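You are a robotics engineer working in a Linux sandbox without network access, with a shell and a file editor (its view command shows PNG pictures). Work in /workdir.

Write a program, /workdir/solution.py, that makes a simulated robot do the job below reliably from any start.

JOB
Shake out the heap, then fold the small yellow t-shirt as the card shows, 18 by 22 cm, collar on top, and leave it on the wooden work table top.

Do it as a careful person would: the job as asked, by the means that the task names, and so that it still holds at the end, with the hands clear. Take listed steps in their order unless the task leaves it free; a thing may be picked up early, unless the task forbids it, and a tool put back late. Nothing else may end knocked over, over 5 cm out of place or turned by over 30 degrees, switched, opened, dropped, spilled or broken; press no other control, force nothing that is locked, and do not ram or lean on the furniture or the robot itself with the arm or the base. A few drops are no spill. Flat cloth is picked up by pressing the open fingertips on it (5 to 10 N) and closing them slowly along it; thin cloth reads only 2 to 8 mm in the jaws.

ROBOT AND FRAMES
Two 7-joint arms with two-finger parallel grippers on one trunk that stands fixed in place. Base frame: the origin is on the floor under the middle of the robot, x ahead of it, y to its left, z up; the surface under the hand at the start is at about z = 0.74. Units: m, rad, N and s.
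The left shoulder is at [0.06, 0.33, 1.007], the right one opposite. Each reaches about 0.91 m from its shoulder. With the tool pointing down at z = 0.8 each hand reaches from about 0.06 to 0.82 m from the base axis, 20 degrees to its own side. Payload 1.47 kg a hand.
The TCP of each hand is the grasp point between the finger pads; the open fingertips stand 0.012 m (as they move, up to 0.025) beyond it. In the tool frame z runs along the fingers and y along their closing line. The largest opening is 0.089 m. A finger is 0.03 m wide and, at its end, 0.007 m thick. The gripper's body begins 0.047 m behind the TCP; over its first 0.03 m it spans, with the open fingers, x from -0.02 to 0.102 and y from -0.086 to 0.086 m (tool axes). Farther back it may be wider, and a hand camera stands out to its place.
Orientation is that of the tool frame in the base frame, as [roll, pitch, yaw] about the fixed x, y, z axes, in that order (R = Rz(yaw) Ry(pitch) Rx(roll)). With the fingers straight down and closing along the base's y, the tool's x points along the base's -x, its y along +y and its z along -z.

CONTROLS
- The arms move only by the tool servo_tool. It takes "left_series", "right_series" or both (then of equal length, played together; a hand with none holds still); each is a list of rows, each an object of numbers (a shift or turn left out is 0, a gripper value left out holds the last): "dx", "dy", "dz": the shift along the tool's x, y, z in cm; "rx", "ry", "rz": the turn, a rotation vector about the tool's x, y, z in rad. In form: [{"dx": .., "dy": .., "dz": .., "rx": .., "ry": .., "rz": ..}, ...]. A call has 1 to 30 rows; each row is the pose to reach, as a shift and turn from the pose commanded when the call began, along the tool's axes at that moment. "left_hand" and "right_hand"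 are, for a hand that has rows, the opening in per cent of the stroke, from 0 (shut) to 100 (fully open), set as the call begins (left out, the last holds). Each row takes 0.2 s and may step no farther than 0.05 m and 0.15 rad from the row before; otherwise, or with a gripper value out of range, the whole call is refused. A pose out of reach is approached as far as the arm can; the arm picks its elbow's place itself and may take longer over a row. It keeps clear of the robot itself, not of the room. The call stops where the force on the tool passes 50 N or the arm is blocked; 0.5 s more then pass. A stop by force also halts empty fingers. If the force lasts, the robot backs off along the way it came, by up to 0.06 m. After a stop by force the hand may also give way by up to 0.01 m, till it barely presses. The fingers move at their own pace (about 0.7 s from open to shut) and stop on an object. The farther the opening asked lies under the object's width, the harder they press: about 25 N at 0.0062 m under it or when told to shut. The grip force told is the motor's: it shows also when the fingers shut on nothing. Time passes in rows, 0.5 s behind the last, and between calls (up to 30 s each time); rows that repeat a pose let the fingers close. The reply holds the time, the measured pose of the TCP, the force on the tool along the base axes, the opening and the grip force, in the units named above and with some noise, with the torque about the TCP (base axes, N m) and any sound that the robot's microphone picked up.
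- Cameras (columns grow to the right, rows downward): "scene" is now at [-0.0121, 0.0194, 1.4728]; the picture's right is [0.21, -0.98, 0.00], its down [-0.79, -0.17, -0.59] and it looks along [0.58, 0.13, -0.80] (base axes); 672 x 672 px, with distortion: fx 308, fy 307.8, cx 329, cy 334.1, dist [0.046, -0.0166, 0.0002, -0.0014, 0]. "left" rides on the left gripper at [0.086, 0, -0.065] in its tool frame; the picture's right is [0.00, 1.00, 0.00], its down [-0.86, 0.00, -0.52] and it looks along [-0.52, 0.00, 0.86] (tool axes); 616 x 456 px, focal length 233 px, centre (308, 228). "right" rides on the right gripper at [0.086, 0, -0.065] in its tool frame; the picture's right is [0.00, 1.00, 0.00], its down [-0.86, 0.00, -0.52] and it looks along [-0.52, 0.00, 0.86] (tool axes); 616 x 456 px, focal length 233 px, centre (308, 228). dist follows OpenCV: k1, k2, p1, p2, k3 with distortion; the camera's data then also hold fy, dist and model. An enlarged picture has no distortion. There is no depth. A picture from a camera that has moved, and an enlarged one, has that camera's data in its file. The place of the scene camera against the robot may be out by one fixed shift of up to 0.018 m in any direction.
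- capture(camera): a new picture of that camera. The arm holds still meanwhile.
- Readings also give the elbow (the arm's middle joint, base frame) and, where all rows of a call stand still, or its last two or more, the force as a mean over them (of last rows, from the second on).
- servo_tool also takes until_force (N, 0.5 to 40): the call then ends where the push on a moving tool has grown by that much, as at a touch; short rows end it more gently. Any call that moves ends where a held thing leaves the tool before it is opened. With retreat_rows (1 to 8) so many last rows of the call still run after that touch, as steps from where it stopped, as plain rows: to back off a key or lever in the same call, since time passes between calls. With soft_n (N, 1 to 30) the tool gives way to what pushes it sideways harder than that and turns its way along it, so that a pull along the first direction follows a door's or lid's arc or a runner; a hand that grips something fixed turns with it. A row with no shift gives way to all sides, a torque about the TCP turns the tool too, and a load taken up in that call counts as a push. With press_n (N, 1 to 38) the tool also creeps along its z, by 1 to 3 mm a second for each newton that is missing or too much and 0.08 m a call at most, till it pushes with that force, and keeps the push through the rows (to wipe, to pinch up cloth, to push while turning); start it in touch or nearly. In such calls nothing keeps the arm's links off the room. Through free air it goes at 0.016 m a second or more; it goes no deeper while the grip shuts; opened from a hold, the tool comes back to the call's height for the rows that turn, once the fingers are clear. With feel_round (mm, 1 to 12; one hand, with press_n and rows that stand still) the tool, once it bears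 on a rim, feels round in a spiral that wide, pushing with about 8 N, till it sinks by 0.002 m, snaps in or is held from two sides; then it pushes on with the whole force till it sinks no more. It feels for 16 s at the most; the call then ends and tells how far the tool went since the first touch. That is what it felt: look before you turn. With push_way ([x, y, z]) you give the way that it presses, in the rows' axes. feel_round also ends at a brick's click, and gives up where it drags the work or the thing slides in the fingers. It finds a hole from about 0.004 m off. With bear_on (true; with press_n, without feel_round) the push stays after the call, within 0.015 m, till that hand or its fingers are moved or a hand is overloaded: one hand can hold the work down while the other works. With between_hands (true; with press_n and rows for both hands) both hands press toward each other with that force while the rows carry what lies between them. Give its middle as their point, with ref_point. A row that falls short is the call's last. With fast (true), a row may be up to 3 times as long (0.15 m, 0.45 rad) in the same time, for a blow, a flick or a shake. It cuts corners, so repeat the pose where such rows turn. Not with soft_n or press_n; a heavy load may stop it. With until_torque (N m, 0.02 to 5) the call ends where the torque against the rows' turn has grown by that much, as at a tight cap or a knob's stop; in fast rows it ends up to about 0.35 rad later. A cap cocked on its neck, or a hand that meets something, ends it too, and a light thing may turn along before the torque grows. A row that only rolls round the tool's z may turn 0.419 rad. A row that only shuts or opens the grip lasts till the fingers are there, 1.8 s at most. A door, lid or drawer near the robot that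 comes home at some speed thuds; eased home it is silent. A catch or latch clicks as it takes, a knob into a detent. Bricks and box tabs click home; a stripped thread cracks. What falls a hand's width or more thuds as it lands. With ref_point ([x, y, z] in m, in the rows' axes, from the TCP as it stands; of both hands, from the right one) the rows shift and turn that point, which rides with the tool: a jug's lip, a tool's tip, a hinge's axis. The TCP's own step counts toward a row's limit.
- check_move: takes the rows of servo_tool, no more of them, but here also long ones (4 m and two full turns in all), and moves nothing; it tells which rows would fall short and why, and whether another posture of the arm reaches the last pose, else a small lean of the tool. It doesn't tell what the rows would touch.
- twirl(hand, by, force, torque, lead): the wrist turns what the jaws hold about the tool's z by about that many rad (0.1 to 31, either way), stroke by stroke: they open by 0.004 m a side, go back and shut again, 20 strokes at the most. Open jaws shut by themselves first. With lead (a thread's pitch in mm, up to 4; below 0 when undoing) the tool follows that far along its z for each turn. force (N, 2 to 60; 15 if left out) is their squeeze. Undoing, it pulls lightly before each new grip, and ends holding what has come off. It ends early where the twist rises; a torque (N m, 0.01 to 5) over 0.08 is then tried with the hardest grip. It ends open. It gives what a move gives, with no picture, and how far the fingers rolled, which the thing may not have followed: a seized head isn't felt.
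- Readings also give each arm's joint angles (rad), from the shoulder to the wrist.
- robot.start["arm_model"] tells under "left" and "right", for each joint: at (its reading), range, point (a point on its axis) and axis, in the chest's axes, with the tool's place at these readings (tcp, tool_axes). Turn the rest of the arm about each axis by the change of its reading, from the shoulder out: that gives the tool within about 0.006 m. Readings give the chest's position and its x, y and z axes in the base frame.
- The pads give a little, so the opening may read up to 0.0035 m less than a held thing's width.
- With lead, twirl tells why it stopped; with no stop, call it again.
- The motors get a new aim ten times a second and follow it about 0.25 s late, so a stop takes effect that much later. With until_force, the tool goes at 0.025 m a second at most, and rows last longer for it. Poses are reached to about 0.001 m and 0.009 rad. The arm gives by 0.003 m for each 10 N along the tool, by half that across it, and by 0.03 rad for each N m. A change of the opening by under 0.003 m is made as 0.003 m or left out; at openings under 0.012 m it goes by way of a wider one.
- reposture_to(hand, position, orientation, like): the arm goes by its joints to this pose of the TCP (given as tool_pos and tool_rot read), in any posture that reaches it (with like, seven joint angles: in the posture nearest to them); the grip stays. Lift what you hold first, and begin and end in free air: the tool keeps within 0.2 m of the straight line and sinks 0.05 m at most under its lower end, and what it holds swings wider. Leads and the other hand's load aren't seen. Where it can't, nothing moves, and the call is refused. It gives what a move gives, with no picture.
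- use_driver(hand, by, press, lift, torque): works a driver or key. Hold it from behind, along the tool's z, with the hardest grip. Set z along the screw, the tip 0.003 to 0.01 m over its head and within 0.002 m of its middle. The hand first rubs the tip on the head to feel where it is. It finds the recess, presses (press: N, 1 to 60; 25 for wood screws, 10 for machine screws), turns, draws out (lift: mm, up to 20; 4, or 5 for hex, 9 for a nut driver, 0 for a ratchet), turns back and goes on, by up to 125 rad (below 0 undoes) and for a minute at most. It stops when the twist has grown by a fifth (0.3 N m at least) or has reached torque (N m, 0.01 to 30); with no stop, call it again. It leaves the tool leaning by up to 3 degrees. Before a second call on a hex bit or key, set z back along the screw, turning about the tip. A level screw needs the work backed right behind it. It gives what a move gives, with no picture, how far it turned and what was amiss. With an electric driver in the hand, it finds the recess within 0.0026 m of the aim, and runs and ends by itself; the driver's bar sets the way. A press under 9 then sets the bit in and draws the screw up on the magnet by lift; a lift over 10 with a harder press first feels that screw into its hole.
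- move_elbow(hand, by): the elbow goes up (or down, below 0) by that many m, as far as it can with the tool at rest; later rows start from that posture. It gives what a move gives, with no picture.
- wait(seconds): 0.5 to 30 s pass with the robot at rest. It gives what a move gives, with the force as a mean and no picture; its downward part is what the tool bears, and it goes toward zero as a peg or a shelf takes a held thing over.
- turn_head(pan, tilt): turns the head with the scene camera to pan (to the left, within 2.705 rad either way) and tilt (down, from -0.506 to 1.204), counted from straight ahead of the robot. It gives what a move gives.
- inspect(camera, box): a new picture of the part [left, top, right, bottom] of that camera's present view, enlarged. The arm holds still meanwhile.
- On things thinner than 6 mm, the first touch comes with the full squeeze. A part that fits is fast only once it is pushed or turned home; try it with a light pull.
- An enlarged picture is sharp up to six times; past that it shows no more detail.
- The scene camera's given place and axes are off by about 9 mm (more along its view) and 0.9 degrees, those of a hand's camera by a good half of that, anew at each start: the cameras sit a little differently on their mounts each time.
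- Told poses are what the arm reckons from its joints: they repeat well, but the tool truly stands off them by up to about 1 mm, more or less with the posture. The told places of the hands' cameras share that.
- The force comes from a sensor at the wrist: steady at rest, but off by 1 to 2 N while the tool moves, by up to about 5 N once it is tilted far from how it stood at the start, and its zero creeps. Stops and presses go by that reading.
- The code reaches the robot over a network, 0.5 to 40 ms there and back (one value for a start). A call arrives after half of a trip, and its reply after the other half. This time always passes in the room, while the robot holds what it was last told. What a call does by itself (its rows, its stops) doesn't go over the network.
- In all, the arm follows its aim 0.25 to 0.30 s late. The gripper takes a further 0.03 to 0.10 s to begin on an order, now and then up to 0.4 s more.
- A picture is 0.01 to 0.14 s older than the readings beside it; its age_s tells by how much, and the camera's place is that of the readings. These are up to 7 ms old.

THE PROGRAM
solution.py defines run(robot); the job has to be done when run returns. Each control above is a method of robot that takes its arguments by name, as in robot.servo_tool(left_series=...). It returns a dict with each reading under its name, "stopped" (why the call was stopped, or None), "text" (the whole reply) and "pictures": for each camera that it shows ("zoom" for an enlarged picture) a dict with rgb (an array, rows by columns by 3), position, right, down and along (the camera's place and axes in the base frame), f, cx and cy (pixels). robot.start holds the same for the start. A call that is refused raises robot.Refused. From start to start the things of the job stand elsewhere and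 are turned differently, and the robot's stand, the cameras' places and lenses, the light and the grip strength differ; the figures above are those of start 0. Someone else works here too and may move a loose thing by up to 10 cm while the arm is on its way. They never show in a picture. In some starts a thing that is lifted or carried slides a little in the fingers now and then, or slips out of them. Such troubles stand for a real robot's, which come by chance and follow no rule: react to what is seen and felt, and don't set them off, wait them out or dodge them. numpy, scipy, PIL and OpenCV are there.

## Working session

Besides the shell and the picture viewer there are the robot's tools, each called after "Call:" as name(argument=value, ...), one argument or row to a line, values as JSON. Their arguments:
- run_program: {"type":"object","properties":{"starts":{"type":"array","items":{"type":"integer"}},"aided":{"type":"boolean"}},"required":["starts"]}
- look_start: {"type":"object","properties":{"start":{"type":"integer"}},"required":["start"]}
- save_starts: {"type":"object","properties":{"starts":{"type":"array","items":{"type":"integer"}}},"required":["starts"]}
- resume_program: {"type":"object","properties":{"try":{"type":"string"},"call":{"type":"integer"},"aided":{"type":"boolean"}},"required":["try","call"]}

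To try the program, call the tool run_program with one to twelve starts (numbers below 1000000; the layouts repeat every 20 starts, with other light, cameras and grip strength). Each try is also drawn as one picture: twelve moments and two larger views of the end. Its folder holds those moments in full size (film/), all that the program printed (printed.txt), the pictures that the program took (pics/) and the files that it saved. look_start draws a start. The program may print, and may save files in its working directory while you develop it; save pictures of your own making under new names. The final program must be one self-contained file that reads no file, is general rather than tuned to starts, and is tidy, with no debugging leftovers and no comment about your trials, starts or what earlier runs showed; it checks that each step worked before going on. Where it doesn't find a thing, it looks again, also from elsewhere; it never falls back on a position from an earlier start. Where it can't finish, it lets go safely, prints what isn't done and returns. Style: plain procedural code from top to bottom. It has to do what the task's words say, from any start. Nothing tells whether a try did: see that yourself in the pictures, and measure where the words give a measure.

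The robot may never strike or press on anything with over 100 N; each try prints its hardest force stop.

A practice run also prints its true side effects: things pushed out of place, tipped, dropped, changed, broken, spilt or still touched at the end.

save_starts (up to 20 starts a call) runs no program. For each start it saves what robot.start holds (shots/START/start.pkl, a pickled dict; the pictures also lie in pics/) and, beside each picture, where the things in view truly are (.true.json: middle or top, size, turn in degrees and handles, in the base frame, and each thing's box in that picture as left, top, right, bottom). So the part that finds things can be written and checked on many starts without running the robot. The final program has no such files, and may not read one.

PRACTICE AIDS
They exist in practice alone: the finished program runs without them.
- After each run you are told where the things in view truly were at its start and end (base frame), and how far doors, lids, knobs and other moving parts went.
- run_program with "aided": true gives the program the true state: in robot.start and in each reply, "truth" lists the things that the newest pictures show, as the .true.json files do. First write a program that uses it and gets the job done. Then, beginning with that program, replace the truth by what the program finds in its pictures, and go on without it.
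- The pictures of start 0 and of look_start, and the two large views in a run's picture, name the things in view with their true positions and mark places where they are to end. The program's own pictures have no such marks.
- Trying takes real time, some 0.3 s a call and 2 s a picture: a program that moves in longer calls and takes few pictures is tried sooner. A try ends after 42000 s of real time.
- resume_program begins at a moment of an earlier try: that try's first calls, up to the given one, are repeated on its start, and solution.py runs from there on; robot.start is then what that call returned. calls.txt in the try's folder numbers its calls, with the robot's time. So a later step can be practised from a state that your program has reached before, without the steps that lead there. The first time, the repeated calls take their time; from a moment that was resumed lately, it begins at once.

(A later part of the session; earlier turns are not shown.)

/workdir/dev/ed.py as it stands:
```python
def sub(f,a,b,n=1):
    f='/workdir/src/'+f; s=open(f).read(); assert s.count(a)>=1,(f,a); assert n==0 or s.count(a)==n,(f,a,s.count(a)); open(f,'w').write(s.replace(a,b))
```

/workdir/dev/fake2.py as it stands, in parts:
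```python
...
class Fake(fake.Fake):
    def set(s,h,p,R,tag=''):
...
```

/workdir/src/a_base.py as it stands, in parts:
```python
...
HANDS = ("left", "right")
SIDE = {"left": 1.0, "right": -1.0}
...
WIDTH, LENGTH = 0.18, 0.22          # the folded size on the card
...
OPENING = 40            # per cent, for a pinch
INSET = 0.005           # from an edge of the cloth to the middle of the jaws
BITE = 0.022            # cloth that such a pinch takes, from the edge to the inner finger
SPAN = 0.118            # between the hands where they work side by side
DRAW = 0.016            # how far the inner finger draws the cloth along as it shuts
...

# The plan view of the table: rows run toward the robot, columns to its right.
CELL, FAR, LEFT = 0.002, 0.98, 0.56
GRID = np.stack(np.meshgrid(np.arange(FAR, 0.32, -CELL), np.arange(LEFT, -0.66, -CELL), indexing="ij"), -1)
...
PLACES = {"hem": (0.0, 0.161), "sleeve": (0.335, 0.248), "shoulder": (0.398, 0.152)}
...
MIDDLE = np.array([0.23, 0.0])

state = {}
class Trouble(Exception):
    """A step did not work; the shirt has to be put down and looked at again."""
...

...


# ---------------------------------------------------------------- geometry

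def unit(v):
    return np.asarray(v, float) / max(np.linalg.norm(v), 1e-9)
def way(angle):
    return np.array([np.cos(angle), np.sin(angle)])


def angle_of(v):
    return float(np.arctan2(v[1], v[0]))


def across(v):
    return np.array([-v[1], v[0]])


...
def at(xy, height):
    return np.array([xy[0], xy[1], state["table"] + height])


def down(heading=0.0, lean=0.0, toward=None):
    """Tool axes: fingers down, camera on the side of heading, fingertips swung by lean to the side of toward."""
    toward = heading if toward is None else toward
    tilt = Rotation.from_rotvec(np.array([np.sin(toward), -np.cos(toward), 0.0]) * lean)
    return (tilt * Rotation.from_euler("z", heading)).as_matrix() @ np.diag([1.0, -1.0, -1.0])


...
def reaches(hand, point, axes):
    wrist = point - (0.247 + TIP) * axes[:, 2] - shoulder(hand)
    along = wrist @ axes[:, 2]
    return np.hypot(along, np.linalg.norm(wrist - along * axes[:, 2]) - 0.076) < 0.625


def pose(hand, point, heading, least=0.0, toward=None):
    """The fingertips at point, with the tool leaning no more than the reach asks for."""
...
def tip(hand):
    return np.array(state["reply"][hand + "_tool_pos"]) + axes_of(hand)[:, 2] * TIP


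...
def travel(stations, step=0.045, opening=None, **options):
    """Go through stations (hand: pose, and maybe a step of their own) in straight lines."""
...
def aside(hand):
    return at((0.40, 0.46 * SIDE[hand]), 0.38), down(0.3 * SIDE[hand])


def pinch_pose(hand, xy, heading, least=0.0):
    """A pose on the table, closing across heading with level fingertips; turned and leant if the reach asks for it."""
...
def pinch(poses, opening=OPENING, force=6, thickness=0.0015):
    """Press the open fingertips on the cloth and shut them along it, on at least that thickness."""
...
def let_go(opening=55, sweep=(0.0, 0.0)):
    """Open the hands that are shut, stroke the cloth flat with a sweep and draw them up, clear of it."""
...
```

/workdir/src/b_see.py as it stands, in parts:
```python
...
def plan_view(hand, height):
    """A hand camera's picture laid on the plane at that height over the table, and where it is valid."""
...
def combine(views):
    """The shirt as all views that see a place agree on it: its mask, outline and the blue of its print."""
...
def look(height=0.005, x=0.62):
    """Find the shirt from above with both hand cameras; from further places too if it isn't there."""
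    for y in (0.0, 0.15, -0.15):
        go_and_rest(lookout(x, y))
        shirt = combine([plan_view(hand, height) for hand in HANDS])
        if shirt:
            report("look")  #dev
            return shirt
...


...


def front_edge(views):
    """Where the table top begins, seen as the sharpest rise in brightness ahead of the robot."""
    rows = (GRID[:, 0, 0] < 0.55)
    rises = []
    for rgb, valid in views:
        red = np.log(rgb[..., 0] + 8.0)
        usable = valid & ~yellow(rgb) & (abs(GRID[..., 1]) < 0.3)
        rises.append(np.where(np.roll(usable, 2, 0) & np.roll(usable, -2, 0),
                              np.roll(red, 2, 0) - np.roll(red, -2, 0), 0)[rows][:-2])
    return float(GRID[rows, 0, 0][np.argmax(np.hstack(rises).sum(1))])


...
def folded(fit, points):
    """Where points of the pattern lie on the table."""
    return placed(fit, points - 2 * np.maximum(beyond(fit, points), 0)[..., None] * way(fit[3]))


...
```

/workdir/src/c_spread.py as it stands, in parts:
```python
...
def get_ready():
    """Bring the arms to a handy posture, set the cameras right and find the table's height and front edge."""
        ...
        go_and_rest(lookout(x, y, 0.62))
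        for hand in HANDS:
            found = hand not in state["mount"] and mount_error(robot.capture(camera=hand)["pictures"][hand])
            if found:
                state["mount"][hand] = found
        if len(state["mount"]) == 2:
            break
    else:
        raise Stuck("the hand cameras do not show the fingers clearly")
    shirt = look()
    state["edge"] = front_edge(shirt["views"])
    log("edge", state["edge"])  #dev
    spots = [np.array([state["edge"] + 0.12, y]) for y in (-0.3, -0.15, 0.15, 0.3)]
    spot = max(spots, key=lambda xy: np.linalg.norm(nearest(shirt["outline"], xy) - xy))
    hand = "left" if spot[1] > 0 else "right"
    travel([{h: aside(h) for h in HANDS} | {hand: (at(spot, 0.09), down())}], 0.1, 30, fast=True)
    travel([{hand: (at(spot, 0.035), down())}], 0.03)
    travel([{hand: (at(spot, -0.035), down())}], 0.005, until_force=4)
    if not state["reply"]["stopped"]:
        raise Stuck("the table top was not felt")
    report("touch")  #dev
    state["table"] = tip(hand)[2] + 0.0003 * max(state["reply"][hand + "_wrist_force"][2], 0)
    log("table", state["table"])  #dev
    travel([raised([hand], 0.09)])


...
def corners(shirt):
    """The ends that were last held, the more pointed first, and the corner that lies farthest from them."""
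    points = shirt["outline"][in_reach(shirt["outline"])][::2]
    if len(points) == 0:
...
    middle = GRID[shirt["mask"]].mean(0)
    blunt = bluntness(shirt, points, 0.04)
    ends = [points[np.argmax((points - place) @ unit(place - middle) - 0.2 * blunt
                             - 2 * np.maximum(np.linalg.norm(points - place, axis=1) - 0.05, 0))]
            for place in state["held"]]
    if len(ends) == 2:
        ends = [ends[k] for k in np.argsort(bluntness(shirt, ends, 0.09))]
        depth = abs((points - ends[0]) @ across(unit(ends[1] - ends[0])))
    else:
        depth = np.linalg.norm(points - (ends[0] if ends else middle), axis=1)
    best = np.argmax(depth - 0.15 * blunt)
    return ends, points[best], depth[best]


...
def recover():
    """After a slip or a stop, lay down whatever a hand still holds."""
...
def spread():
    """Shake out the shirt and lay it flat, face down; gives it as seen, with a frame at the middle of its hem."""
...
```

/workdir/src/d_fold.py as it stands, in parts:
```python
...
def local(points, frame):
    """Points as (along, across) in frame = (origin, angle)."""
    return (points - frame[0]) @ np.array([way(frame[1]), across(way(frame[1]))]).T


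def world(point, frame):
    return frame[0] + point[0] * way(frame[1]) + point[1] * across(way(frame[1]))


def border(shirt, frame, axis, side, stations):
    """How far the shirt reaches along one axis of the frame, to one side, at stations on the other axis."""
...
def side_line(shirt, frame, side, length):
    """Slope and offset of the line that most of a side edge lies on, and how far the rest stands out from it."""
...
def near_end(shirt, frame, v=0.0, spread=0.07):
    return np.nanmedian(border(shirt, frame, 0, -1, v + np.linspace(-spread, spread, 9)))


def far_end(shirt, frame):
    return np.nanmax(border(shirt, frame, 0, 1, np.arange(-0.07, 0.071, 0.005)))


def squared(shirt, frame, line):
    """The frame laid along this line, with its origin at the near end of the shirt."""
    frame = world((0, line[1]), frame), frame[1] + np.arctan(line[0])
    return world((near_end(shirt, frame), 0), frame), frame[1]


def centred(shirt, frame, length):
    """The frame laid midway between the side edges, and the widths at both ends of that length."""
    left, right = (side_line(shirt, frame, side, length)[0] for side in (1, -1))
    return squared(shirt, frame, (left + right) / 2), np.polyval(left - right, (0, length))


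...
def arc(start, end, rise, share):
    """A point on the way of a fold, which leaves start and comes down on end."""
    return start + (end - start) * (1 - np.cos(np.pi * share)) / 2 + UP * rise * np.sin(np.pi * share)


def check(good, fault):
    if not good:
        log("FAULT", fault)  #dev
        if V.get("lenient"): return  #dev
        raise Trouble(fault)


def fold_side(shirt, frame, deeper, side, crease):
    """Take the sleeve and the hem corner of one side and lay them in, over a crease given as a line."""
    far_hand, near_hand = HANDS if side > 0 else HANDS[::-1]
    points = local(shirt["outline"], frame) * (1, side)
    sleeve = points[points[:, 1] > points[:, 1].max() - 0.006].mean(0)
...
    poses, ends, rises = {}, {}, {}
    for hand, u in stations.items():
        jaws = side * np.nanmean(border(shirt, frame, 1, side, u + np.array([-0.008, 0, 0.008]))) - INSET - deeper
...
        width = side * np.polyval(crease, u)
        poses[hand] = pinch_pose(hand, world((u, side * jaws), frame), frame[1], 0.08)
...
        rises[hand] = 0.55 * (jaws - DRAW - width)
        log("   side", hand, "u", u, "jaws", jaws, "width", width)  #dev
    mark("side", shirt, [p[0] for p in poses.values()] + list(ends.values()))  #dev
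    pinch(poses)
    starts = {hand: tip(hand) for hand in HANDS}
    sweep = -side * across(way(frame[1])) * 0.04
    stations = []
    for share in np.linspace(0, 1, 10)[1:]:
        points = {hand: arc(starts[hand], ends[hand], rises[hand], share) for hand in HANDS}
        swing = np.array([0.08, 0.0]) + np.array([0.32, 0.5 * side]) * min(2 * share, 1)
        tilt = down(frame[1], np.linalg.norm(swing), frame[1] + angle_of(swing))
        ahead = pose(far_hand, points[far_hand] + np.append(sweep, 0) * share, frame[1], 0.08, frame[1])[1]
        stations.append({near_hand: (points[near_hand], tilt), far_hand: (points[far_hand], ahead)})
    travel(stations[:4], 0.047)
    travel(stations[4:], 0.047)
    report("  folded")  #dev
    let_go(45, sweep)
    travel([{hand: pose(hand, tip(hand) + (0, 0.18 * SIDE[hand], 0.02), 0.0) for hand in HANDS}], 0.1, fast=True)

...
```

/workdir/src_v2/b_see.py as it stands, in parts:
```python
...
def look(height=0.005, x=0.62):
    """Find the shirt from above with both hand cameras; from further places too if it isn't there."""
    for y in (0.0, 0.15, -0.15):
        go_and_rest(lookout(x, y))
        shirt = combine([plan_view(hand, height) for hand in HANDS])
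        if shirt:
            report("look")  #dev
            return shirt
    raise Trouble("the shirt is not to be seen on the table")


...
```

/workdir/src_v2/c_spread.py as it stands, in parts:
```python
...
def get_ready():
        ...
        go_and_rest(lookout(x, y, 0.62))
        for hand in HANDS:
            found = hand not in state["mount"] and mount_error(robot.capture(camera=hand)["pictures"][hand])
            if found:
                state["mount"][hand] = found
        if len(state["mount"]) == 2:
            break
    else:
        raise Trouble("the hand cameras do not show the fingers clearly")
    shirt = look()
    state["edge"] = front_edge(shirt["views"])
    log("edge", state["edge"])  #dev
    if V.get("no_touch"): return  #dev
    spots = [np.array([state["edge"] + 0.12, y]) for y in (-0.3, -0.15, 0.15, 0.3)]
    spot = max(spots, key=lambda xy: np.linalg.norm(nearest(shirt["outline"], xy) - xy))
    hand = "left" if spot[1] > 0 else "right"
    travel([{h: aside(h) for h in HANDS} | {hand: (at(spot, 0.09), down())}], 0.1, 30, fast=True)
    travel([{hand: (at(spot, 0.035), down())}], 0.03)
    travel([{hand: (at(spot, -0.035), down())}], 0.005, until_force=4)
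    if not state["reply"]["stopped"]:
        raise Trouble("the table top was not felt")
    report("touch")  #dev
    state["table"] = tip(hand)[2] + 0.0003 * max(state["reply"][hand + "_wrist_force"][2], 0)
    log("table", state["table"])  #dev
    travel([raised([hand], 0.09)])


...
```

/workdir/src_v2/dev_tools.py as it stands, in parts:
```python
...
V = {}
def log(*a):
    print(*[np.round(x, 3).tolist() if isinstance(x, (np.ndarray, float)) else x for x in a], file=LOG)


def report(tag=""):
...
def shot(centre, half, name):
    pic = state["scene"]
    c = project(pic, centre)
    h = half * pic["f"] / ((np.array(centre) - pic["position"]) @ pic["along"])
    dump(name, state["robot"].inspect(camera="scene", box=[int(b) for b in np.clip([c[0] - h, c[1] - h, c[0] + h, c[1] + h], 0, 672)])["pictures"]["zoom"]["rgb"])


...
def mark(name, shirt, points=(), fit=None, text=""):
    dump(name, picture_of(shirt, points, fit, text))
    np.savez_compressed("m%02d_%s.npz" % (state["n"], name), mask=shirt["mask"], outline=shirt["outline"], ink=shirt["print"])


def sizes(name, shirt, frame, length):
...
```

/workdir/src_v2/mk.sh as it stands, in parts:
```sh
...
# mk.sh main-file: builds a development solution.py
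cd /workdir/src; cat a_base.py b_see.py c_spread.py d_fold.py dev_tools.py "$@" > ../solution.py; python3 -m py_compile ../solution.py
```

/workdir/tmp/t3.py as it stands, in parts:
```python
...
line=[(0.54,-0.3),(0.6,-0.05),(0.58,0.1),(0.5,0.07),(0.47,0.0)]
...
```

```bash
cd /workdir; grep -n "^def \|^class " src/c_spread.py | tr '\n' ' '; python3 - <<'E'
import sys; sys.path.insert(0,'dev')
from ed import sub
sub('a_base.py','''

# ---------------------------------------------------------------- geometry''','''

class Stuck(Exception):
    """The job cannot be finished."""


# ---------------------------------------------------------------- geometry''')
sub('a_base.py','''
# The plan view of the table''','''LAST_TRY, LAST_HOLD = 650, 900      # seconds after which no fold is undone, and no spreading goes on

# The plan view of the table''')
sub('b_see.py','''raise Trouble("the shirt is not to be seen on the table")''','''raise Stuck("the shirt is not to be seen on the table")''')
sub('b_see.py','''def front_edge(views):''','''def shows_print(shirt):
    return len(shirt["print"]) * CELL ** 2 > 0.0004


def front_edge(views):''')
sub('c_spread.py','raise Trouble("the hand cameras','raise Stuck("the hand cameras')
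sub('c_spread.py','raise Trouble("the table top was','raise Stuck("the table top was')
sub('c_spread.py','raise Trouble("the shirt is out of reach")','raise Stuck("the shirt is out of reach")')
sub('c_spread.py','''        except Lost:
            raise
''','')
sub('c_spread.py','raise Lost(','raise Stuck(')
sub('c_spread.py','''    if V.get("no_touch"): return  #dev
''','')

s=open('src/d_fold.py').read()
a=s.index('def fold_side(')
s=s[:a]+'''def check(good, fault):
    if not good:
        log("FAULT", fault)  #dev
        if V.get("lenient"): return  #dev
        raise Trouble(fault)


def fold_side(shirt, frame, deeper, side, crease):
    """Take the sleeve and the hem corner of one side and lay them in, over a crease given as a line."""
    far_hand, near_hand = HANDS if side > 0 else HANDS[::-1]
    points = local(shirt["outline"], frame) * (1, side)
    sleeve = points[points[:, 1] > points[:, 1].max() - 0.006].mean(0)
    check(abs(sleeve - PLACES["sleeve"]).max() < 0.05, "a sleeve does not lie out flat")
    stations = {near_hand: near_end(shirt, frame, 0.125 * side, 0.015) + 0.018, far_hand: sleeve[0] + 0.002}
    poses, ends, rises = {}, {}, {}
    for hand, u in stations.items():
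        jaws = side * np.nanmean(border(shirt, frame, 1, side, u + np.array([-0.008, 0, 0.008]))) - INSET - deeper
        jaws -= 0.005 * (hand == near_hand)
        width = side * np.polyval(crease, u)
        poses[hand] = pinch_pose(hand, world((u, side * jaws), frame), frame[1], 0.08)
        end = local(poses[hand][0][:2], frame)[0], side * (2 * width - jaws + 0.028)
        ends[hand] = at(world(end, frame), 0.022 if hand == near_hand or side < 0 else 0.028)
        rises[hand] = 0.55 * (jaws - DRAW - width)
        log("   side", hand, "u", u, "jaws", jaws, "width", width)  #dev
    mark("side", shirt, [p[0] for p in poses.values()] + list(ends.values()))  #dev
    pinch(poses)
    starts = {hand: tip(hand) for hand in HANDS}
    sweep = -side * across(way(frame[1])) * 0.04
    stations = []
    for share in np.linspace(0, 1, 10)[1:]:
        points = {hand: arc(starts[hand], ends[hand], rises[hand], share) for hand in HANDS}
        swing = np.array([0.08, 0.0]) + np.array([0.32, 0.5 * side]) * min(2 * share, 1)
        tilt = down(frame[1], np.linalg.norm(swing), frame[1] + angle_of(swing))
        ahead = pose(far_hand, points[far_hand] + np.append(sweep, 0) * share, frame[1], 0.08, frame[1])[1]
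        stations.append({near_hand: (points[near_hand], tilt), far_hand: (points[far_hand], ahead)})
    travel(stations[:4], 0.047)
    travel(stations[4:], 0.047)
    report("  folded")  #dev
    let_go(45, sweep)
    travel([{hand: pose(hand, tip(hand) + (0, 0.18 * SIDE[hand], 0.02), 0.0) for hand in HANDS}], 0.1, fast=True)


def fold_right(shirt, frame, deeper):
    """The first side in."""
    frame, widths = centred(shirt, frame, 0.22)
    state["body"] = widths.mean()
    sizes("flat", shirt, frame, 0.44)  #dev
    fold_side(shirt, frame, deeper, -1, (0, -WIDTH / 2))
    return frame


def fold_left(shirt, frame, deeper):
    """The other side in, over a crease at the card's width from the first."""
    frame = squared(shirt, frame, side_line(shirt, frame, 1, 0.22)[0] - (0, state["body"] / 2))
    sizes("one", shirt, frame, 0.44)  #dev
    crease, stray = side_line(shirt, frame, -1, 0.40)
    log("   crease", np.polyval(crease, (0, 0.4)), stray)  #dev
    check(max(abs(np.polyval(crease, (0, 0.4)) + WIDTH / 2)) < 0.02 and stray < STRAY, "the first side lies askew")
    fold_side(shirt, frame, deeper, 1, crease + (0, WIDTH))
    return frame


def close_pair(frame, u, height, lean=0.0, v=0.0):
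    """Both hands side by side across the strip, closing along it, with their cameras turned outward."""
    poses = {}
    for hand in HANDS:
        point, heading = at(world((u, v + SPAN / 2 * SIDE[hand]), frame), height), frame[1] + SIDE[hand] * np.pi / 2
        for forward in np.arange(lean, 1.0, 0.02):
            swing = forward * way(frame[1]) - 0.1 * way(heading)
            axes = down(heading, np.linalg.norm(swing), angle_of(swing))
            if reaches(hand, point + (0.008, 0, 0), axes):
                break
        poses[hand] = point, axes
    return poses


def table_edge(frame):
    return (state["edge"] - frame[0][0]) / np.cos(frame[1])


def fold_hem(shirt, frame, deeper):
    """Take the hem in both hands, draw the shirt nearer and lay the hem up to the collar."""
    frame, widths = centred(shirt, frame, 0.40)
    sizes("two", shirt, frame, 0.44)  #dev
    log("   widths", widths)  #dev
    check(max(abs(widths - WIDTH)) < LEEWAY, "the sides are not folded in to the right width")
    check(all(side_line(shirt, frame, side, 0.40)[1] < STRAY for side in (1, -1)), "a sleeve sticks out")
    hem = np.mean([near_end(shirt, frame, side * SPAN / 2, 0.008) for side in (1, -1)])
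    deeper += 0.003
    pinch(close_pair(frame, hem + INSET + deeper, 0.004, 0.08), thickness=0.002)
    edge = table_edge(frame)
    travel([close_pair(frame, u, height) for u, height in
            ((hem, 0.03), (edge - 0.075, 0.19), (edge + 0.03, 0.17), (edge + 0.11, 0.14))])
    held = combine([plan_view(hand, 0.006) for hand in HANDS])
    if held: mark("midway", held); log("   collar seen", far_end(held, frame) - edge)  #dev
    check(held and 0.2 < far_end(held, frame) - edge < 0.32, "the collar is not where it should be")
    end = far_end(held, frame) - CREEP - BITE - deeper
    travel([close_pair(frame, end - back, height) for back, height in ((0.05, 0.09), (0.012, 0.052), (0, 0.032))], 0.035)
    report("  folded")  #dev
    let_go(45, way(frame[1]) * 0.035)
    return frame


def turn_over(shirt, frame, deeper):
    """Take all layers at the open end, let the folded shirt hang and lay it down on its other face."""
    frame, widths = centred(shirt, frame, 0.19)
    end, edge = far_end(shirt, frame), table_edge(frame)
    sizes("three", shirt, frame, 0.22)  #dev
    log("   widths", widths, "length", end)  #dev
    check(abs(end - LENGTH - CREEP / 2) < 0.02 and max(abs(widths - WIDTH)) < 0.02, "the hem does not lie at the collar")
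    pinch(close_pair(frame, end - 0.048 - deeper / 2, 0.01, -0.1), 50, 10, 0.0052)
    travel([close_pair(frame, u, height, lean) for u, height, lean in
            ((end - 0.045, 0.05, 0), (end - 0.04, 0.16, 0.1), (edge + 0.27, 0.25, 0.3), (edge + 0.32, 0.25, 0.4))])
    report("  hanging")  #dev
    shot(at((0.68, 0), 0.13), 0.19, "hanging")  #dev
    travel([close_pair(frame, edge + u, height, 0.4) for u, height in
            ((0.30, 0.18), (0.21, 0.095), (0.13, 0.04), (0.10, 0.022))], 0.04)
    report("  turned")  #dev
    let_go(55, -way(frame[1]) * 0.035)
    return frame


def pat_flat(shirt, frame, deeper):
    """Pat down the crease, the sleeves next to it and the collar end."""
    frame, _ = centred(shirt, frame, 0.19)
    end = far_end(shirt, frame)
    sizes("four", shirt, frame, 0.22)  #dev
    check(shows_print(shirt) and abs(end - LENGTH) < 0.035, "the shirt did not turn over in one piece")
    spots = (end - 0.038, 0), (end - 0.038, SPAN / 2), (end - 0.105, SPAN / 2), (end - 0.11, 0), (0.04, 0)
    travel([close_pair(frame, spots[0][0], 0.1)], 0.1, 35, fast=True)
    travel([close_pair(frame, u, height, v=v) for u, v in spots for height in (0.065, 0.025, 0.008, 0.008, 0.008, 0.065)])
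    return frame


def faults(shirt, frame):
    """What is amiss with the folded shirt, measured against the card."""
    frame, widths = centred(shirt, frame, 0.19)
    stations = np.linspace(-0.07, 0.07, 8)
    crease, ends = border(shirt, frame, 0, 1, stations), border(shirt, frame, 0, -1, stations)
    length = np.nanmax(crease) - np.nanmin(ends)
    stray = max(side_line(shirt, frame, side, 0.19)[1] for side in (1, -1))
    rosette = local(shirt["print"], frame).mean(0) if shows_print(shirt) else np.zeros(2)
    sizes("end", shirt, frame, 0.22)  #dev
    log("   END widths", widths, "length", length, "stray", stray, "skew", np.ptp(crease), "rosette", rosette)  #dev
    print("The folded shirt measures %.1f by %.1f cm." % (widths.mean() * 100, length * 100))
    return [fault for good, fault in (
        (max(abs(widths - WIDTH)) < LEEWAY and abs(length - LENGTH) < LEEWAY, "its size is off"),
        (stray < STRAY and np.nanmax(crease) - np.nanmin(crease) < 0.016, "its edges stray"),
        (abs(rosette - ROSETTE).max() < 0.025, "its collar side does not lie smoothly on top")) if not good]


def look_along(frame, height, x):
    """Look again, and move the frame up to the near end of the shirt."""
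    shirt = look(height, x)
    return shirt, (world((local(shirt["outline"], frame)[:, 0].min(), 0), frame), frame[1])


def fold(shirt, frame):
    """The steps of the card; each begins by checking the one before, and pinches deeper after a miss."""
    view = 0.005, 0.62
    for step, next_view in ((fold_right, (0.005, 0.62)), (fold_left, (0.008, 0.62)), (fold_hem, (0.012, 0.54)),
                            (turn_over, (0.014, 0.55)), (pat_flat, (0.012, 0.55))):
        for deeper in (0.0, 0.007, 0.014):
            try:
                frame = step(shirt, frame, deeper)
                break
            except Missed:
                log("MISSED"); report("  missed")  #dev
                let_go()
                shirt, frame = look_along(frame, *view)
        else:
            raise Trouble("the shirt could not be pinched")
        view = next_view
        shirt, frame = look_along(frame, *view)
    return faults(shirt, frame)


# ---------------------------------------------------------------- the job

def do_job():
    """Spread and fold the shirt, over again while it comes out wrong; gives what is still amiss."""
    get_ready()
    while True:
        shirt, frame = spread()
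        try:
            amiss = fold(shirt, frame)
        except Trouble as trouble:
            amiss = [str(trouble)]
            recover()
        log("RESULT", amiss)  #dev
        if not amiss or state["reply"]["time"] > LAST_TRY:
            return amiss
        print("Beginning again:", "; ".join(amiss))
        state["held"] = []


def clear_hands():
    """Put down whatever is still held, and take both hands away from the table."""
    try:
        if state["shut"]:
            recover()
        travel([{hand: aside(hand) for hand in HANDS}], opening=100)
    except (Trouble, state["robot"].Refused) as trouble:
        print("The hands could not be cleared:", trouble)


def run(robot):
    state.update(robot=robot, reply=robot.start, table=0.74, shut=set(), held=[])
    try:
        amiss = do_job()
    except (Trouble, Stuck, robot.Refused) as trouble:
        amiss = [str(trouble)]
    clear_hands()
    print("Not done: " + "; ".join(amiss) if amiss else "The shirt is folded.")
'''
open('src/d_fold.py','w').write(s)
sub('a_base.py','''OPENING = 40 ''','''LEEWAY, STRAY = 0.015, 0.009        # a little less than the card allows
CREEP = 0.03            # how far the hem creeps on past the collar as the shirt is turned over
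OPENING = 40 ''')
sub('a_base.py','''MIDDLE = np''','''ROSETTE = (0.145, 0.0)  # the blue of the print, from the collar
MIDDLE = np''')
E
cat > src/x_main.py <<'E'

job = run


def run(robot):
    global LAST_TRY, LAST_HOLD
    LAST_TRY, LAST_HOLD = 0, 235
    log("start", time.strftime("%H:%M:%S"))
    try:
        job(robot)
    except Exception:
        log(traceback.format_exc())
        print("CRASH")
    log("end", state["reply"]["time"], time.strftime("%H:%M:%S"))
E
src/mk.sh x_main.py; cat dev/fake2.py | head -120; cat tmp/t1.py tmp/t3.py
```

```text
4:def get_ready(): 42:def inward(shirt, point): 47:def in_reach(points): 53:def lay_in_line(hand): 66:def hang_by(shirt, point, deeper): 73:def give_way(hand, turn): 78:def pair_poses(first, second, ordered=False): 92:def pair(x, height, half, y=0.0, turn=0.0): 99:def pull(): 104:def lift_pair(depth, most): 127:def drag_out(depth, half, step): 138:def change_hands(half): 156:def hold_shoulders(poses): 167:def hold_hem(poses): 173:def hold_corners(poses): 180:def edge_poses(shirt, fit, name, deeper): 196:def bluntness(shirt, points, radius): 203:def corners(shirt): 222:def open_further(shirt, fit, share, done): 253:def recover(): 264:def lies_ready(shirt, fit): 275:def spread(): """A stand-in robot: checks the rows' limits, reach and joint ranges, and draws given shapes as the shirt."""
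import sys, os, pickle, numpy as np, cv2
sys.path.insert(0,'/workdir/dev')
from scipy.spatial.transform import Rotation as Rot
import kin, vis, fake
class Fake(fake.Fake):
    def set(s,h,p,R,tag=''):
        fake.Fake.set(s,h,p,R)
        lo,hi=np.array(kin.AM[h]['range']).T
        if ((s.q[h]<lo+.1)|(s.q[h]>hi-.1)).any(): print('  LIMIT',s.calls,h,np.round(p,3),np.round(s.q[h],2))
        if abs(s.q[h][4])>1.2: print('  WRIST',s.calls,h,np.round(p,3),np.round(s.q[h],2))
        P=[]
        for k in ('left','right'):
            t,Q,pts,_=kin.fk(k,s.q[k]); J=[pts[3],pts[5],pts[6],t-Q[:,2]*0.075,t-Q[:,2]*0.075+Q[:,0]*0.065]
            P.append(np.vstack([np.linspace(a,b,8) for a,b in zip(J,J[1:])]))
        D=np.linalg.norm(P[0][:,None]-P[1],axis=-1); i,j=np.unravel_index(D.argmin(),D.shape)
        if D.min()<0.112: print('   near',s.calls,i,j,np.round(P[0][i],2),np.round(P[1][j],2),round(D.min(),3),np.round(s.q['left'],2),np.round(s.q['right'],2))
        s.gap=min(getattr(s,'gap',9),np.linalg.norm(P[0][:,None]-P[1],axis=-1).min())
    def out(s):
        if getattr(s,'gap',9)<0.15: print('  gap',s.calls,round(s.gap,3),np.round(s.r['left_tool_pos'],2),np.round(s.r['right_tool_pos'],2))
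        s.gap=9
        r=fake.Fake.out(s)
        if getattr(s,'touch',0): r['stopped']='touch'; s.touch=0
        return r
    def servo_tool(s,**a):
        s.touch='until_force' in a
        return fake.Fake.servo_tool(s,**a)
    def capture(s,camera):
        return {'pictures':{camera:s.cam(camera)}}
    def inspect(s,camera,box):
        im=np.zeros((100,100,3),np.uint8); im[:]=(190,160,60)
        if box[2]-box[0]<130 and s.scene.faces and s.scene.faces.pop(0): im[40:60,40:60]=(40,50,120)
        return {'pictures':{'zoom':{'rgb':im}}}
class Shapes(fake.Polys):
    def __init__(s,shapes,faces=()): fake.Polys.__init__(s,shapes); s.faces=list(faces); s.held={}
    def truth(s): return []
    def moved(s,r,a):
        fake.Polys.moved(s,r,a); s.r=r
    def render(s,pic):
        im=np.zeros((456,616,3),np.uint8); im[:]=(40,30,25)
        def fill(P,col,z=0.745):
            P=np.array(P,float); P=np.vstack([np.linspace(a,b,20) for a,b in zip(P,np.roll(P,-1,0))]); P=np.c_[P,np.full(len(P),z)]
            P=P[(P-pic['position'])@pic['along']>0.02]
            if len(P)>2: cv2.fillPoly(im,[np.round(vis.project(pic,P)).astype(np.int32)],col)
        fill([(0.403,-.7),(0.403,.49),(1.2,.49),(1.2,-.7)],(130,85,60),0.74)
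        shape=s.polys[s.i]
        if isinstance(shape,dict):
            for P in shape['held' if s.shut and 'held' in shape else 'cloth']: fill(P,(190,160,60))
            for P in shape.get('ink',[]): fill(P,(40,50,120))
        else: fill(shape,(190,160,60))
        for k in (-1,1): cv2.fillPoly(im,[np.array([(308+k*90,320),(308+k*106,281),(308+k*122,281),(308+k*220,400),(308+k*130,400)],np.int32)],(15,15,15))
        return im
import sys,os; sys.path.insert(0,'/workdir/dev'); os.chdir('/workdir/tmp/fake'); os.system('rm -f *.jpg *.npz')
from fake2 import *
G={}; exec(open('/workdir/solution.py').read(),G)
P=G['PATTERN']; rect=lambda a,b,c,d:[(a,c),(b,c),(b,d),(a,d)]
x1=P+(0.43,0); one=x1.copy(); one[:,1]=np.maximum(one[:,1],-0.09); one[:,1]-=0.016
sc=Shapes([x1,one,dict(cloth=[rect(.43,.873,-.09,.09)],held=[rect(.5,.70,-.09,.09)]),rect(.48,.70,-.09,.09),rect(.47,.69,-.09,.09)],[1])
r=Fake(3,sc); r.start["time"]=5; G['run'](r); print(r.t,r.calls)
import sys,os; sys.path.insert(0,'/workdir/dev'); os.chdir('/workdir/tmp/fake'); os.system('rm -f *.jpg *.npz')
from fake2 import *
G={}; exec(open('/workdir/solution.py').read(),G)
P=G['PATTERN']; rect=lambda a,b,c,d:[(a,c),(b,c),(b,d),(a,d)]
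def once(fit):
    fit=np.array(fit); e=G['rim'](P); d=G['beyond'](fit,e)[:,None]; n=G['way'](fit[3])
    return dict(cloth=[G['placed'](fit,e-np.maximum(d,0)*n),G['placed'](fit,e-(d+np.maximum(d,0))*n)])
heap=[(0.48,0.16),(0.55,0.26),(0.66,0.2),(0.65,0.05),(0.55,0.08)]
line=[(0.54,-0.3),(0.6,-0.05),(0.58,0.1),(0.5,0.07),(0.47,0.0)]
line2=[(0.54,-0.3),(0.6,-0.05),(0.56,0.2),(0.5,0.07),(0.47,0.0)]
diag=once([0.69,0.0,np.pi/2+0.876,2.45,0.07])
hemst=once([0.64,0.02,5.08,1.18,0.08])
x1=P+(0.438,0)
sc=Shapes([heap,line,line2,hemst if len(sys.argv)>1 else diag,(0.88,0)-P,x1,x1,x1],[0])
r=Fake(3,sc); G['run'](r); print(r.t,r.calls)
```

```bash
cd /workdir; ls; ls src tmp dev runs | head -120; cat src/a_base.py
```

```text
__pycache__
dev
pics
runs
shots
solution.py
src
src_v1
src_v2
start0
tmp
dev:
base.py
ed.py
exp2.py
fake.py
fake2.py
kin.py
lg.sh
lib.py
mk.sh
parts.py
sheet.py
stereo.py
unfold1.py
variant.sh
vis.py

runs:
001_start0
003_start0
004_start1
004_start2
004_start3
004_start4
005_start0
005_start1
005_start11
005_start12
005_start2
005_start3
005_start4
005_start5
005_start6
005_start7
005_start8
005_start9
006_start0
006_start2
006_start3
006_start5
007_start3
008_start0
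008_start1
008_start2
008_start4
009_start3
010_start3
011_start3
012_start3
013_start3
014_start3
015_start3
016_start3

src:
a_base.py
b_see.py
c_spread.py
d_fold.py
dev_tools.py
mk.sh
x_both.py
x_foldtest.py
x_main.py
x_pat.py
x_tmp.py

tmp:
a.png
b.png
f.py
fake
fit.py
g.py
h.py
log.txt
mm.py
s0.png
s1.png
s2.png
s4.png
sheet.py
sheet0.png
sheet1.png
t1.py
t2.py
t3.py
t4.py
t5.py
"""Shake out a heaped t-shirt and fold it as the card shows: face down, sides in, hem up, turn over."""
import cv2
import numpy as np
from scipy.optimize import least_squares, minimize
from scipy.spatial.transform import Rotation

HANDS = ("left", "right")
SIDE = {"left": 1.0, "right": -1.0}
UP = np.array([0.0, 0.0, 1.0])
TIP = 0.0245            # how far the nearly shut fingertips stand beyond the TCP
WIDTH, LENGTH = 0.18, 0.22          # the folded size on the card
LEEWAY, STRAY = 0.015, 0.009        # a little less than the card allows
CREEP = 0.03            # how far the hem creeps on past the collar as the shirt is turned over
OPENING = 40            # per cent, for a pinch
INSET = 0.005           # from an edge of the cloth to the middle of the jaws
BITE = 0.022            # cloth that such a pinch takes, from the edge to the inner finger
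SPAN = 0.118            # between the hands where they work side by side
DRAW = 0.016            # how far the inner finger draws the cloth along as it shuts
LAST_TRY, LAST_HOLD = 650, 900      # seconds after which no fold is undone, and no spreading goes on

# The plan view of the table: rows run toward the robot, columns to its right.
CELL, FAR, LEFT = 0.002, 0.98, 0.56
GRID = np.stack(np.meshgrid(np.arange(FAR, 0.32, -CELL), np.arange(LEFT, -0.66, -CELL), indexing="ij"), -1)

# The flat shirt: along from the hem, and across from the middle.
HALF = np.array([(0, 0.161), (0.258, 0.161), (0.252, 0.198), (0.335, 0.248), (0.392, 0.172), (0.428, 0.075),
                 (0.443, 0.052), (0.43, 0.015)])
PATTERN = np.vstack([HALF, HALF[::-1] * (1, -1)])
PLACES = {"hem": (0.0, 0.161), "sleeve": (0.335, 0.248), "shoulder": (0.398, 0.152)}
ROSETTE = (0.145, 0.0)  # the blue of the print, from the collar
MIDDLE = np.array([0.23, 0.0])

state = {}


class Trouble(Exception):
    """A step did not work; the shirt has to be put down and looked at again."""


class Missed(Trouble):
    """A pinch did not take the cloth that it was meant to."""


class Stuck(Exception):
    """The job cannot be finished."""


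# ---------------------------------------------------------------- geometry

def unit(v):
    return np.asarray(v, float) / max(np.linalg.norm(v), 1e-9)


def way(angle):
    return np.array([np.cos(angle), np.sin(angle)])


def angle_of(v):
    return float(np.arctan2(v[1], v[0]))


def across(v):
    return np.array([-v[1], v[0]])


def wrap(angle, period=2 * np.pi):
    return (angle + period / 2) % period - period / 2


def at(xy, height):
    return np.array([xy[0], xy[1], state["table"] + height])


def down(heading=0.0, lean=0.0, toward=None):
    """Tool axes: fingers down, camera on the side of heading, fingertips swung by lean to the side of toward."""
    toward = heading if toward is None else toward
    tilt = Rotation.from_rotvec(np.array([np.sin(toward), -np.cos(toward), 0.0]) * lean)
    return (tilt * Rotation.from_euler("z", heading)).as_matrix() @ np.diag([1.0, -1.0, -1.0])


def shoulder(hand):
    return np.array([0.06, 0.33 * SIDE[hand], 1.007])


def azimuth(hand, point):
    return angle_of(point[:2] - shoulder(hand)[:2])


def reaches(hand, point, axes):
    wrist = point - (0.247 + TIP) * axes[:, 2] - shoulder(hand)
    along = wrist @ axes[:, 2]
    return np.hypot(along, np.linalg.norm(wrist - along * axes[:, 2]) - 0.076) < 0.625


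def pose(hand, point, heading, least=0.0, toward=None):
    """The fingertips at point, with the tool leaning no more than the reach asks for."""
    toward = azimuth(hand, point) if toward is None else toward
    for lean in np.arange(least, 1.4, 0.02):
        axes = down(heading, lean, toward)
        if reaches(hand, point, axes):
            break
    return point, axes


def arm_points(hand, point, axes):
    """Points along the forearm, wrist, gripper and camera, with the elbow up."""
    flange = point - (0.247 + TIP) * axes[:, 2]
    back = shoulder(hand) - flange
    wrist = flange + 0.076 * unit(back - (back @ axes[:, 2]) * axes[:, 2])
    line = wrist - shoulder(hand)
    span = min(np.linalg.norm(line), 0.645)
    along = (0.298 ** 2 - 0.351 ** 2 + span ** 2) / (2 * span)
    lift = unit(UP - unit(line)[2] * unit(line)) * np.sqrt(max(0.298 ** 2 - along ** 2, 0))
    elbow = shoulder(hand) + unit(line) * along + lift
    body = point - 0.1 * axes[:, 2]
    joints = [elbow, wrist, flange, body, body + 0.065 * axes[:, 0]]
    return np.vstack([np.linspace(a, b, 8) for a, b in zip(joints, joints[1:])])


def gap(poses):
    """The least distance between the middle lines of the two arms."""
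    left, right = (arm_points(hand, *poses[hand]) for hand in HANDS)
    return np.linalg.norm(left[:, None] - right, axis=-1).min()


# ---------------------------------------------------------------- moving

def axes_of(hand):
    return Rotation.from_euler("xyz", state["reply"][hand + "_tool_rot"]).as_matrix()


def heading_of(hand):
    axes = axes_of(hand)
    return angle_of(axes[:2, 0] - axes[:2, 2] * axes[2, 0] / (axes[2, 2] - 1))


def tip(hand):
    return np.array(state["reply"][hand + "_tool_pos"]) + axes_of(hand)[:, 2] * TIP


def holds(hand):
    return 0.0008 < state["reply"][hand + "_grip_width"] < 0.03 and hand in state["shut"]


def row(hand, point, axes):
    start = axes_of(hand)
    shift = start.T @ (point - axes[:, 2] * TIP - state["reply"][hand + "_tool_pos"]) * 100
    turn = Rotation.from_matrix(start.T @ axes).as_rotvec()
    return dict(zip(("dx", "dy", "dz", "rx", "ry", "rz"), (round(float(v), 4) for v in (*shift, *turn))))


def play(paths, opening=None, **options):
    """Run the hands through lists of poses; raises Trouble at a stop or where the cloth is lost."""
    if opening is not None:
        state["shut"] = state["shut"] | set(paths) if opening == 0 else state["shut"] - set(paths)
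    count = len(next(iter(paths.values())))
    for first in range(0, count, 30):
        call = dict(options)
        for hand, path in paths.items():
            call[hand + "_series"] = [row(hand, *p) for p in path[first:first + 30]]
            if opening is not None:
                call[hand + "_hand"] = opening
        t, t0 = time.time(), state["reply"]["time"]  #dev
        state["reply"] = state["robot"].servo_tool(**call)
        miss = max(np.linalg.norm(tip(h) - paths[h][min(first + 29, count - 1)][0]) for h in paths)  #dev
        log("      servo", min(30, count - first), "rows", round(state["reply"]["time"] - t0, 1), "s", round(time.time() - t), "real", state["reply"]["stopped"] or "", "MISS %.3f" % miss if miss > 0.006 and "press_n" not in options else "", "GAP %.3f" % g if (g := min(gap({h: paths[h][k] if h in paths else (tip(h), axes_of(h)) for h in HANDS}) for k in range(count))) < 0.15 else "")  #dev
        if state["reply"]["stopped"] and "until_force" not in options:
            raise Trouble("a move was stopped: " + state["reply"]["stopped"])
        if not all(holds(hand) for hand in state["shut"]):
            raise Missed("a pinch took no cloth") if opening == 0 else Trouble("a hand has lost the cloth")


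def travel(stations, step=0.045, opening=None, **options):
    """Go through stations (hand: pose, and maybe a step of their own) in straight lines."""
    hands = [hand for hand in HANDS if any(hand in station for station in stations)]
    now = {hand: (tip(hand), axes_of(hand)) for hand in hands}
    paths = {hand: [] for hand in hands}
    for station in stations:
        goal = {hand: station.get(hand, now[hand]) for hand in hands}
        turns = {hand: Rotation.from_matrix(now[hand][1].T @ goal[hand][1]).as_rotvec() for hand in hands}
        count = 1
        for hand in hands:
            far = np.linalg.norm(goal[hand][0] - now[hand][0]) + TIP * np.linalg.norm(turns[hand][:2])
            count = max(count, far / station.get("step", step),
                        np.linalg.norm(turns[hand]) / (0.3 if options.get("fast") else 0.135))
        for share in np.linspace(0, 1, int(np.ceil(count)) + 1)[1:]:
            for hand in hands:
                point, axes = now[hand]
                paths[hand].append((point + (goal[hand][0] - point) * share,
                                    axes @ Rotation.from_rotvec(turns[hand] * share).as_matrix()))
        now = goal
    play(paths, opening, **options)


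def take_posture(hand, point, axes):
    """Go to a pose by the joints, with the elbow up and the forearm untwisted."""
    state["reply"] = state["robot"].reposture_to(
        hand=hand, position=(point - axes[:, 2] * TIP).tolist(),
        orientation=Rotation.from_matrix(axes).as_euler("xyz").tolist(), like=[0.25, -0.1, 0, 2.0, 0, 1.2, 0.25])


def raised(hands, by):
    return {hand: (tip(hand) + UP * by, axes_of(hand)) for hand in hands}


def aside(hand):
    return at((0.40, 0.46 * SIDE[hand]), 0.38), down(0.3 * SIDE[hand])


def pinch_pose(hand, xy, heading, least=0.0):
    """A pose on the table, closing across heading with level fingertips; turned and leant if the reach asks for it."""
    line = azimuth(hand, xy)
    off = wrap(heading - line, np.pi)
    for share in (1.0, 0.75, 0.5, 0.25, 0.0):
        for lean in np.arange(least, 0.6 if share else 1.0, 0.04):
            axes = down(line + off * share, lean)
            point = at(xy + way(line + off * share) * min(0.01, 0.04 * lean), 0.0)
            if reaches(hand, point + UP * 0.03, axes):
                return point, axes
    return point, axes


def hover(poses, height):
    """The poses with the lowest corner of the fingers that far above them, back along the fingers."""
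    return {hand: (point + UP * 0.015 * abs(axes[2, 0]) + (UP - axes[:, 2]) / 2 * height, axes)
            for hand, (point, axes) in poses.items()}


def pinch(poses, opening=OPENING, force=6, thickness=0.0015):
    """Press the open fingertips on the cloth and shut them along it, on at least that thickness."""
    first = {hand: aside(hand) for hand in HANDS} | hover(poses, 0.11)
    travel([first], 0.1, opening, fast=True)
    travel([hover(poses, 0.04), dict(hover(poses, 0.008), step=0.03)])
    play({hand: [(tip(hand), axes_of(hand))] * 4 for hand in poses}, press_n=force)
    report("  pressed")  #dev
    play({hand: [(tip(hand) + axes_of(hand)[:, 0] * 0.0002 * k, axes_of(hand)) for k in (1, 2, 1)]
          for hand in poses}, 0, press_n=force)
    report("  closed")  #dev
    if any(state["reply"][hand + "_grip_width"] < thickness for hand in poses):
        raise Missed("a pinch took too little cloth")


def let_go(opening=55, sweep=(0.0, 0.0)):
    """Open the hands that are shut, stroke the cloth flat with a sweep and draw them up, clear of it."""
    hands = sorted(state["shut"])
    stations = [{hand: (tip(hand) + (UP - axes_of(hand)[:, 2]) / 2 * height + np.append(sweep, 0) * share, axes_of(hand))
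                 for hand in hands}
                for height, share in ((0.001, 0), (0.002, 0), (0.003, 0.1), (0.005, 0.5), (0.012, 0.9), (0.05, 1), (0.09, 1))]
    travel(stations, opening=opening)
    report("  released")  #dev
```

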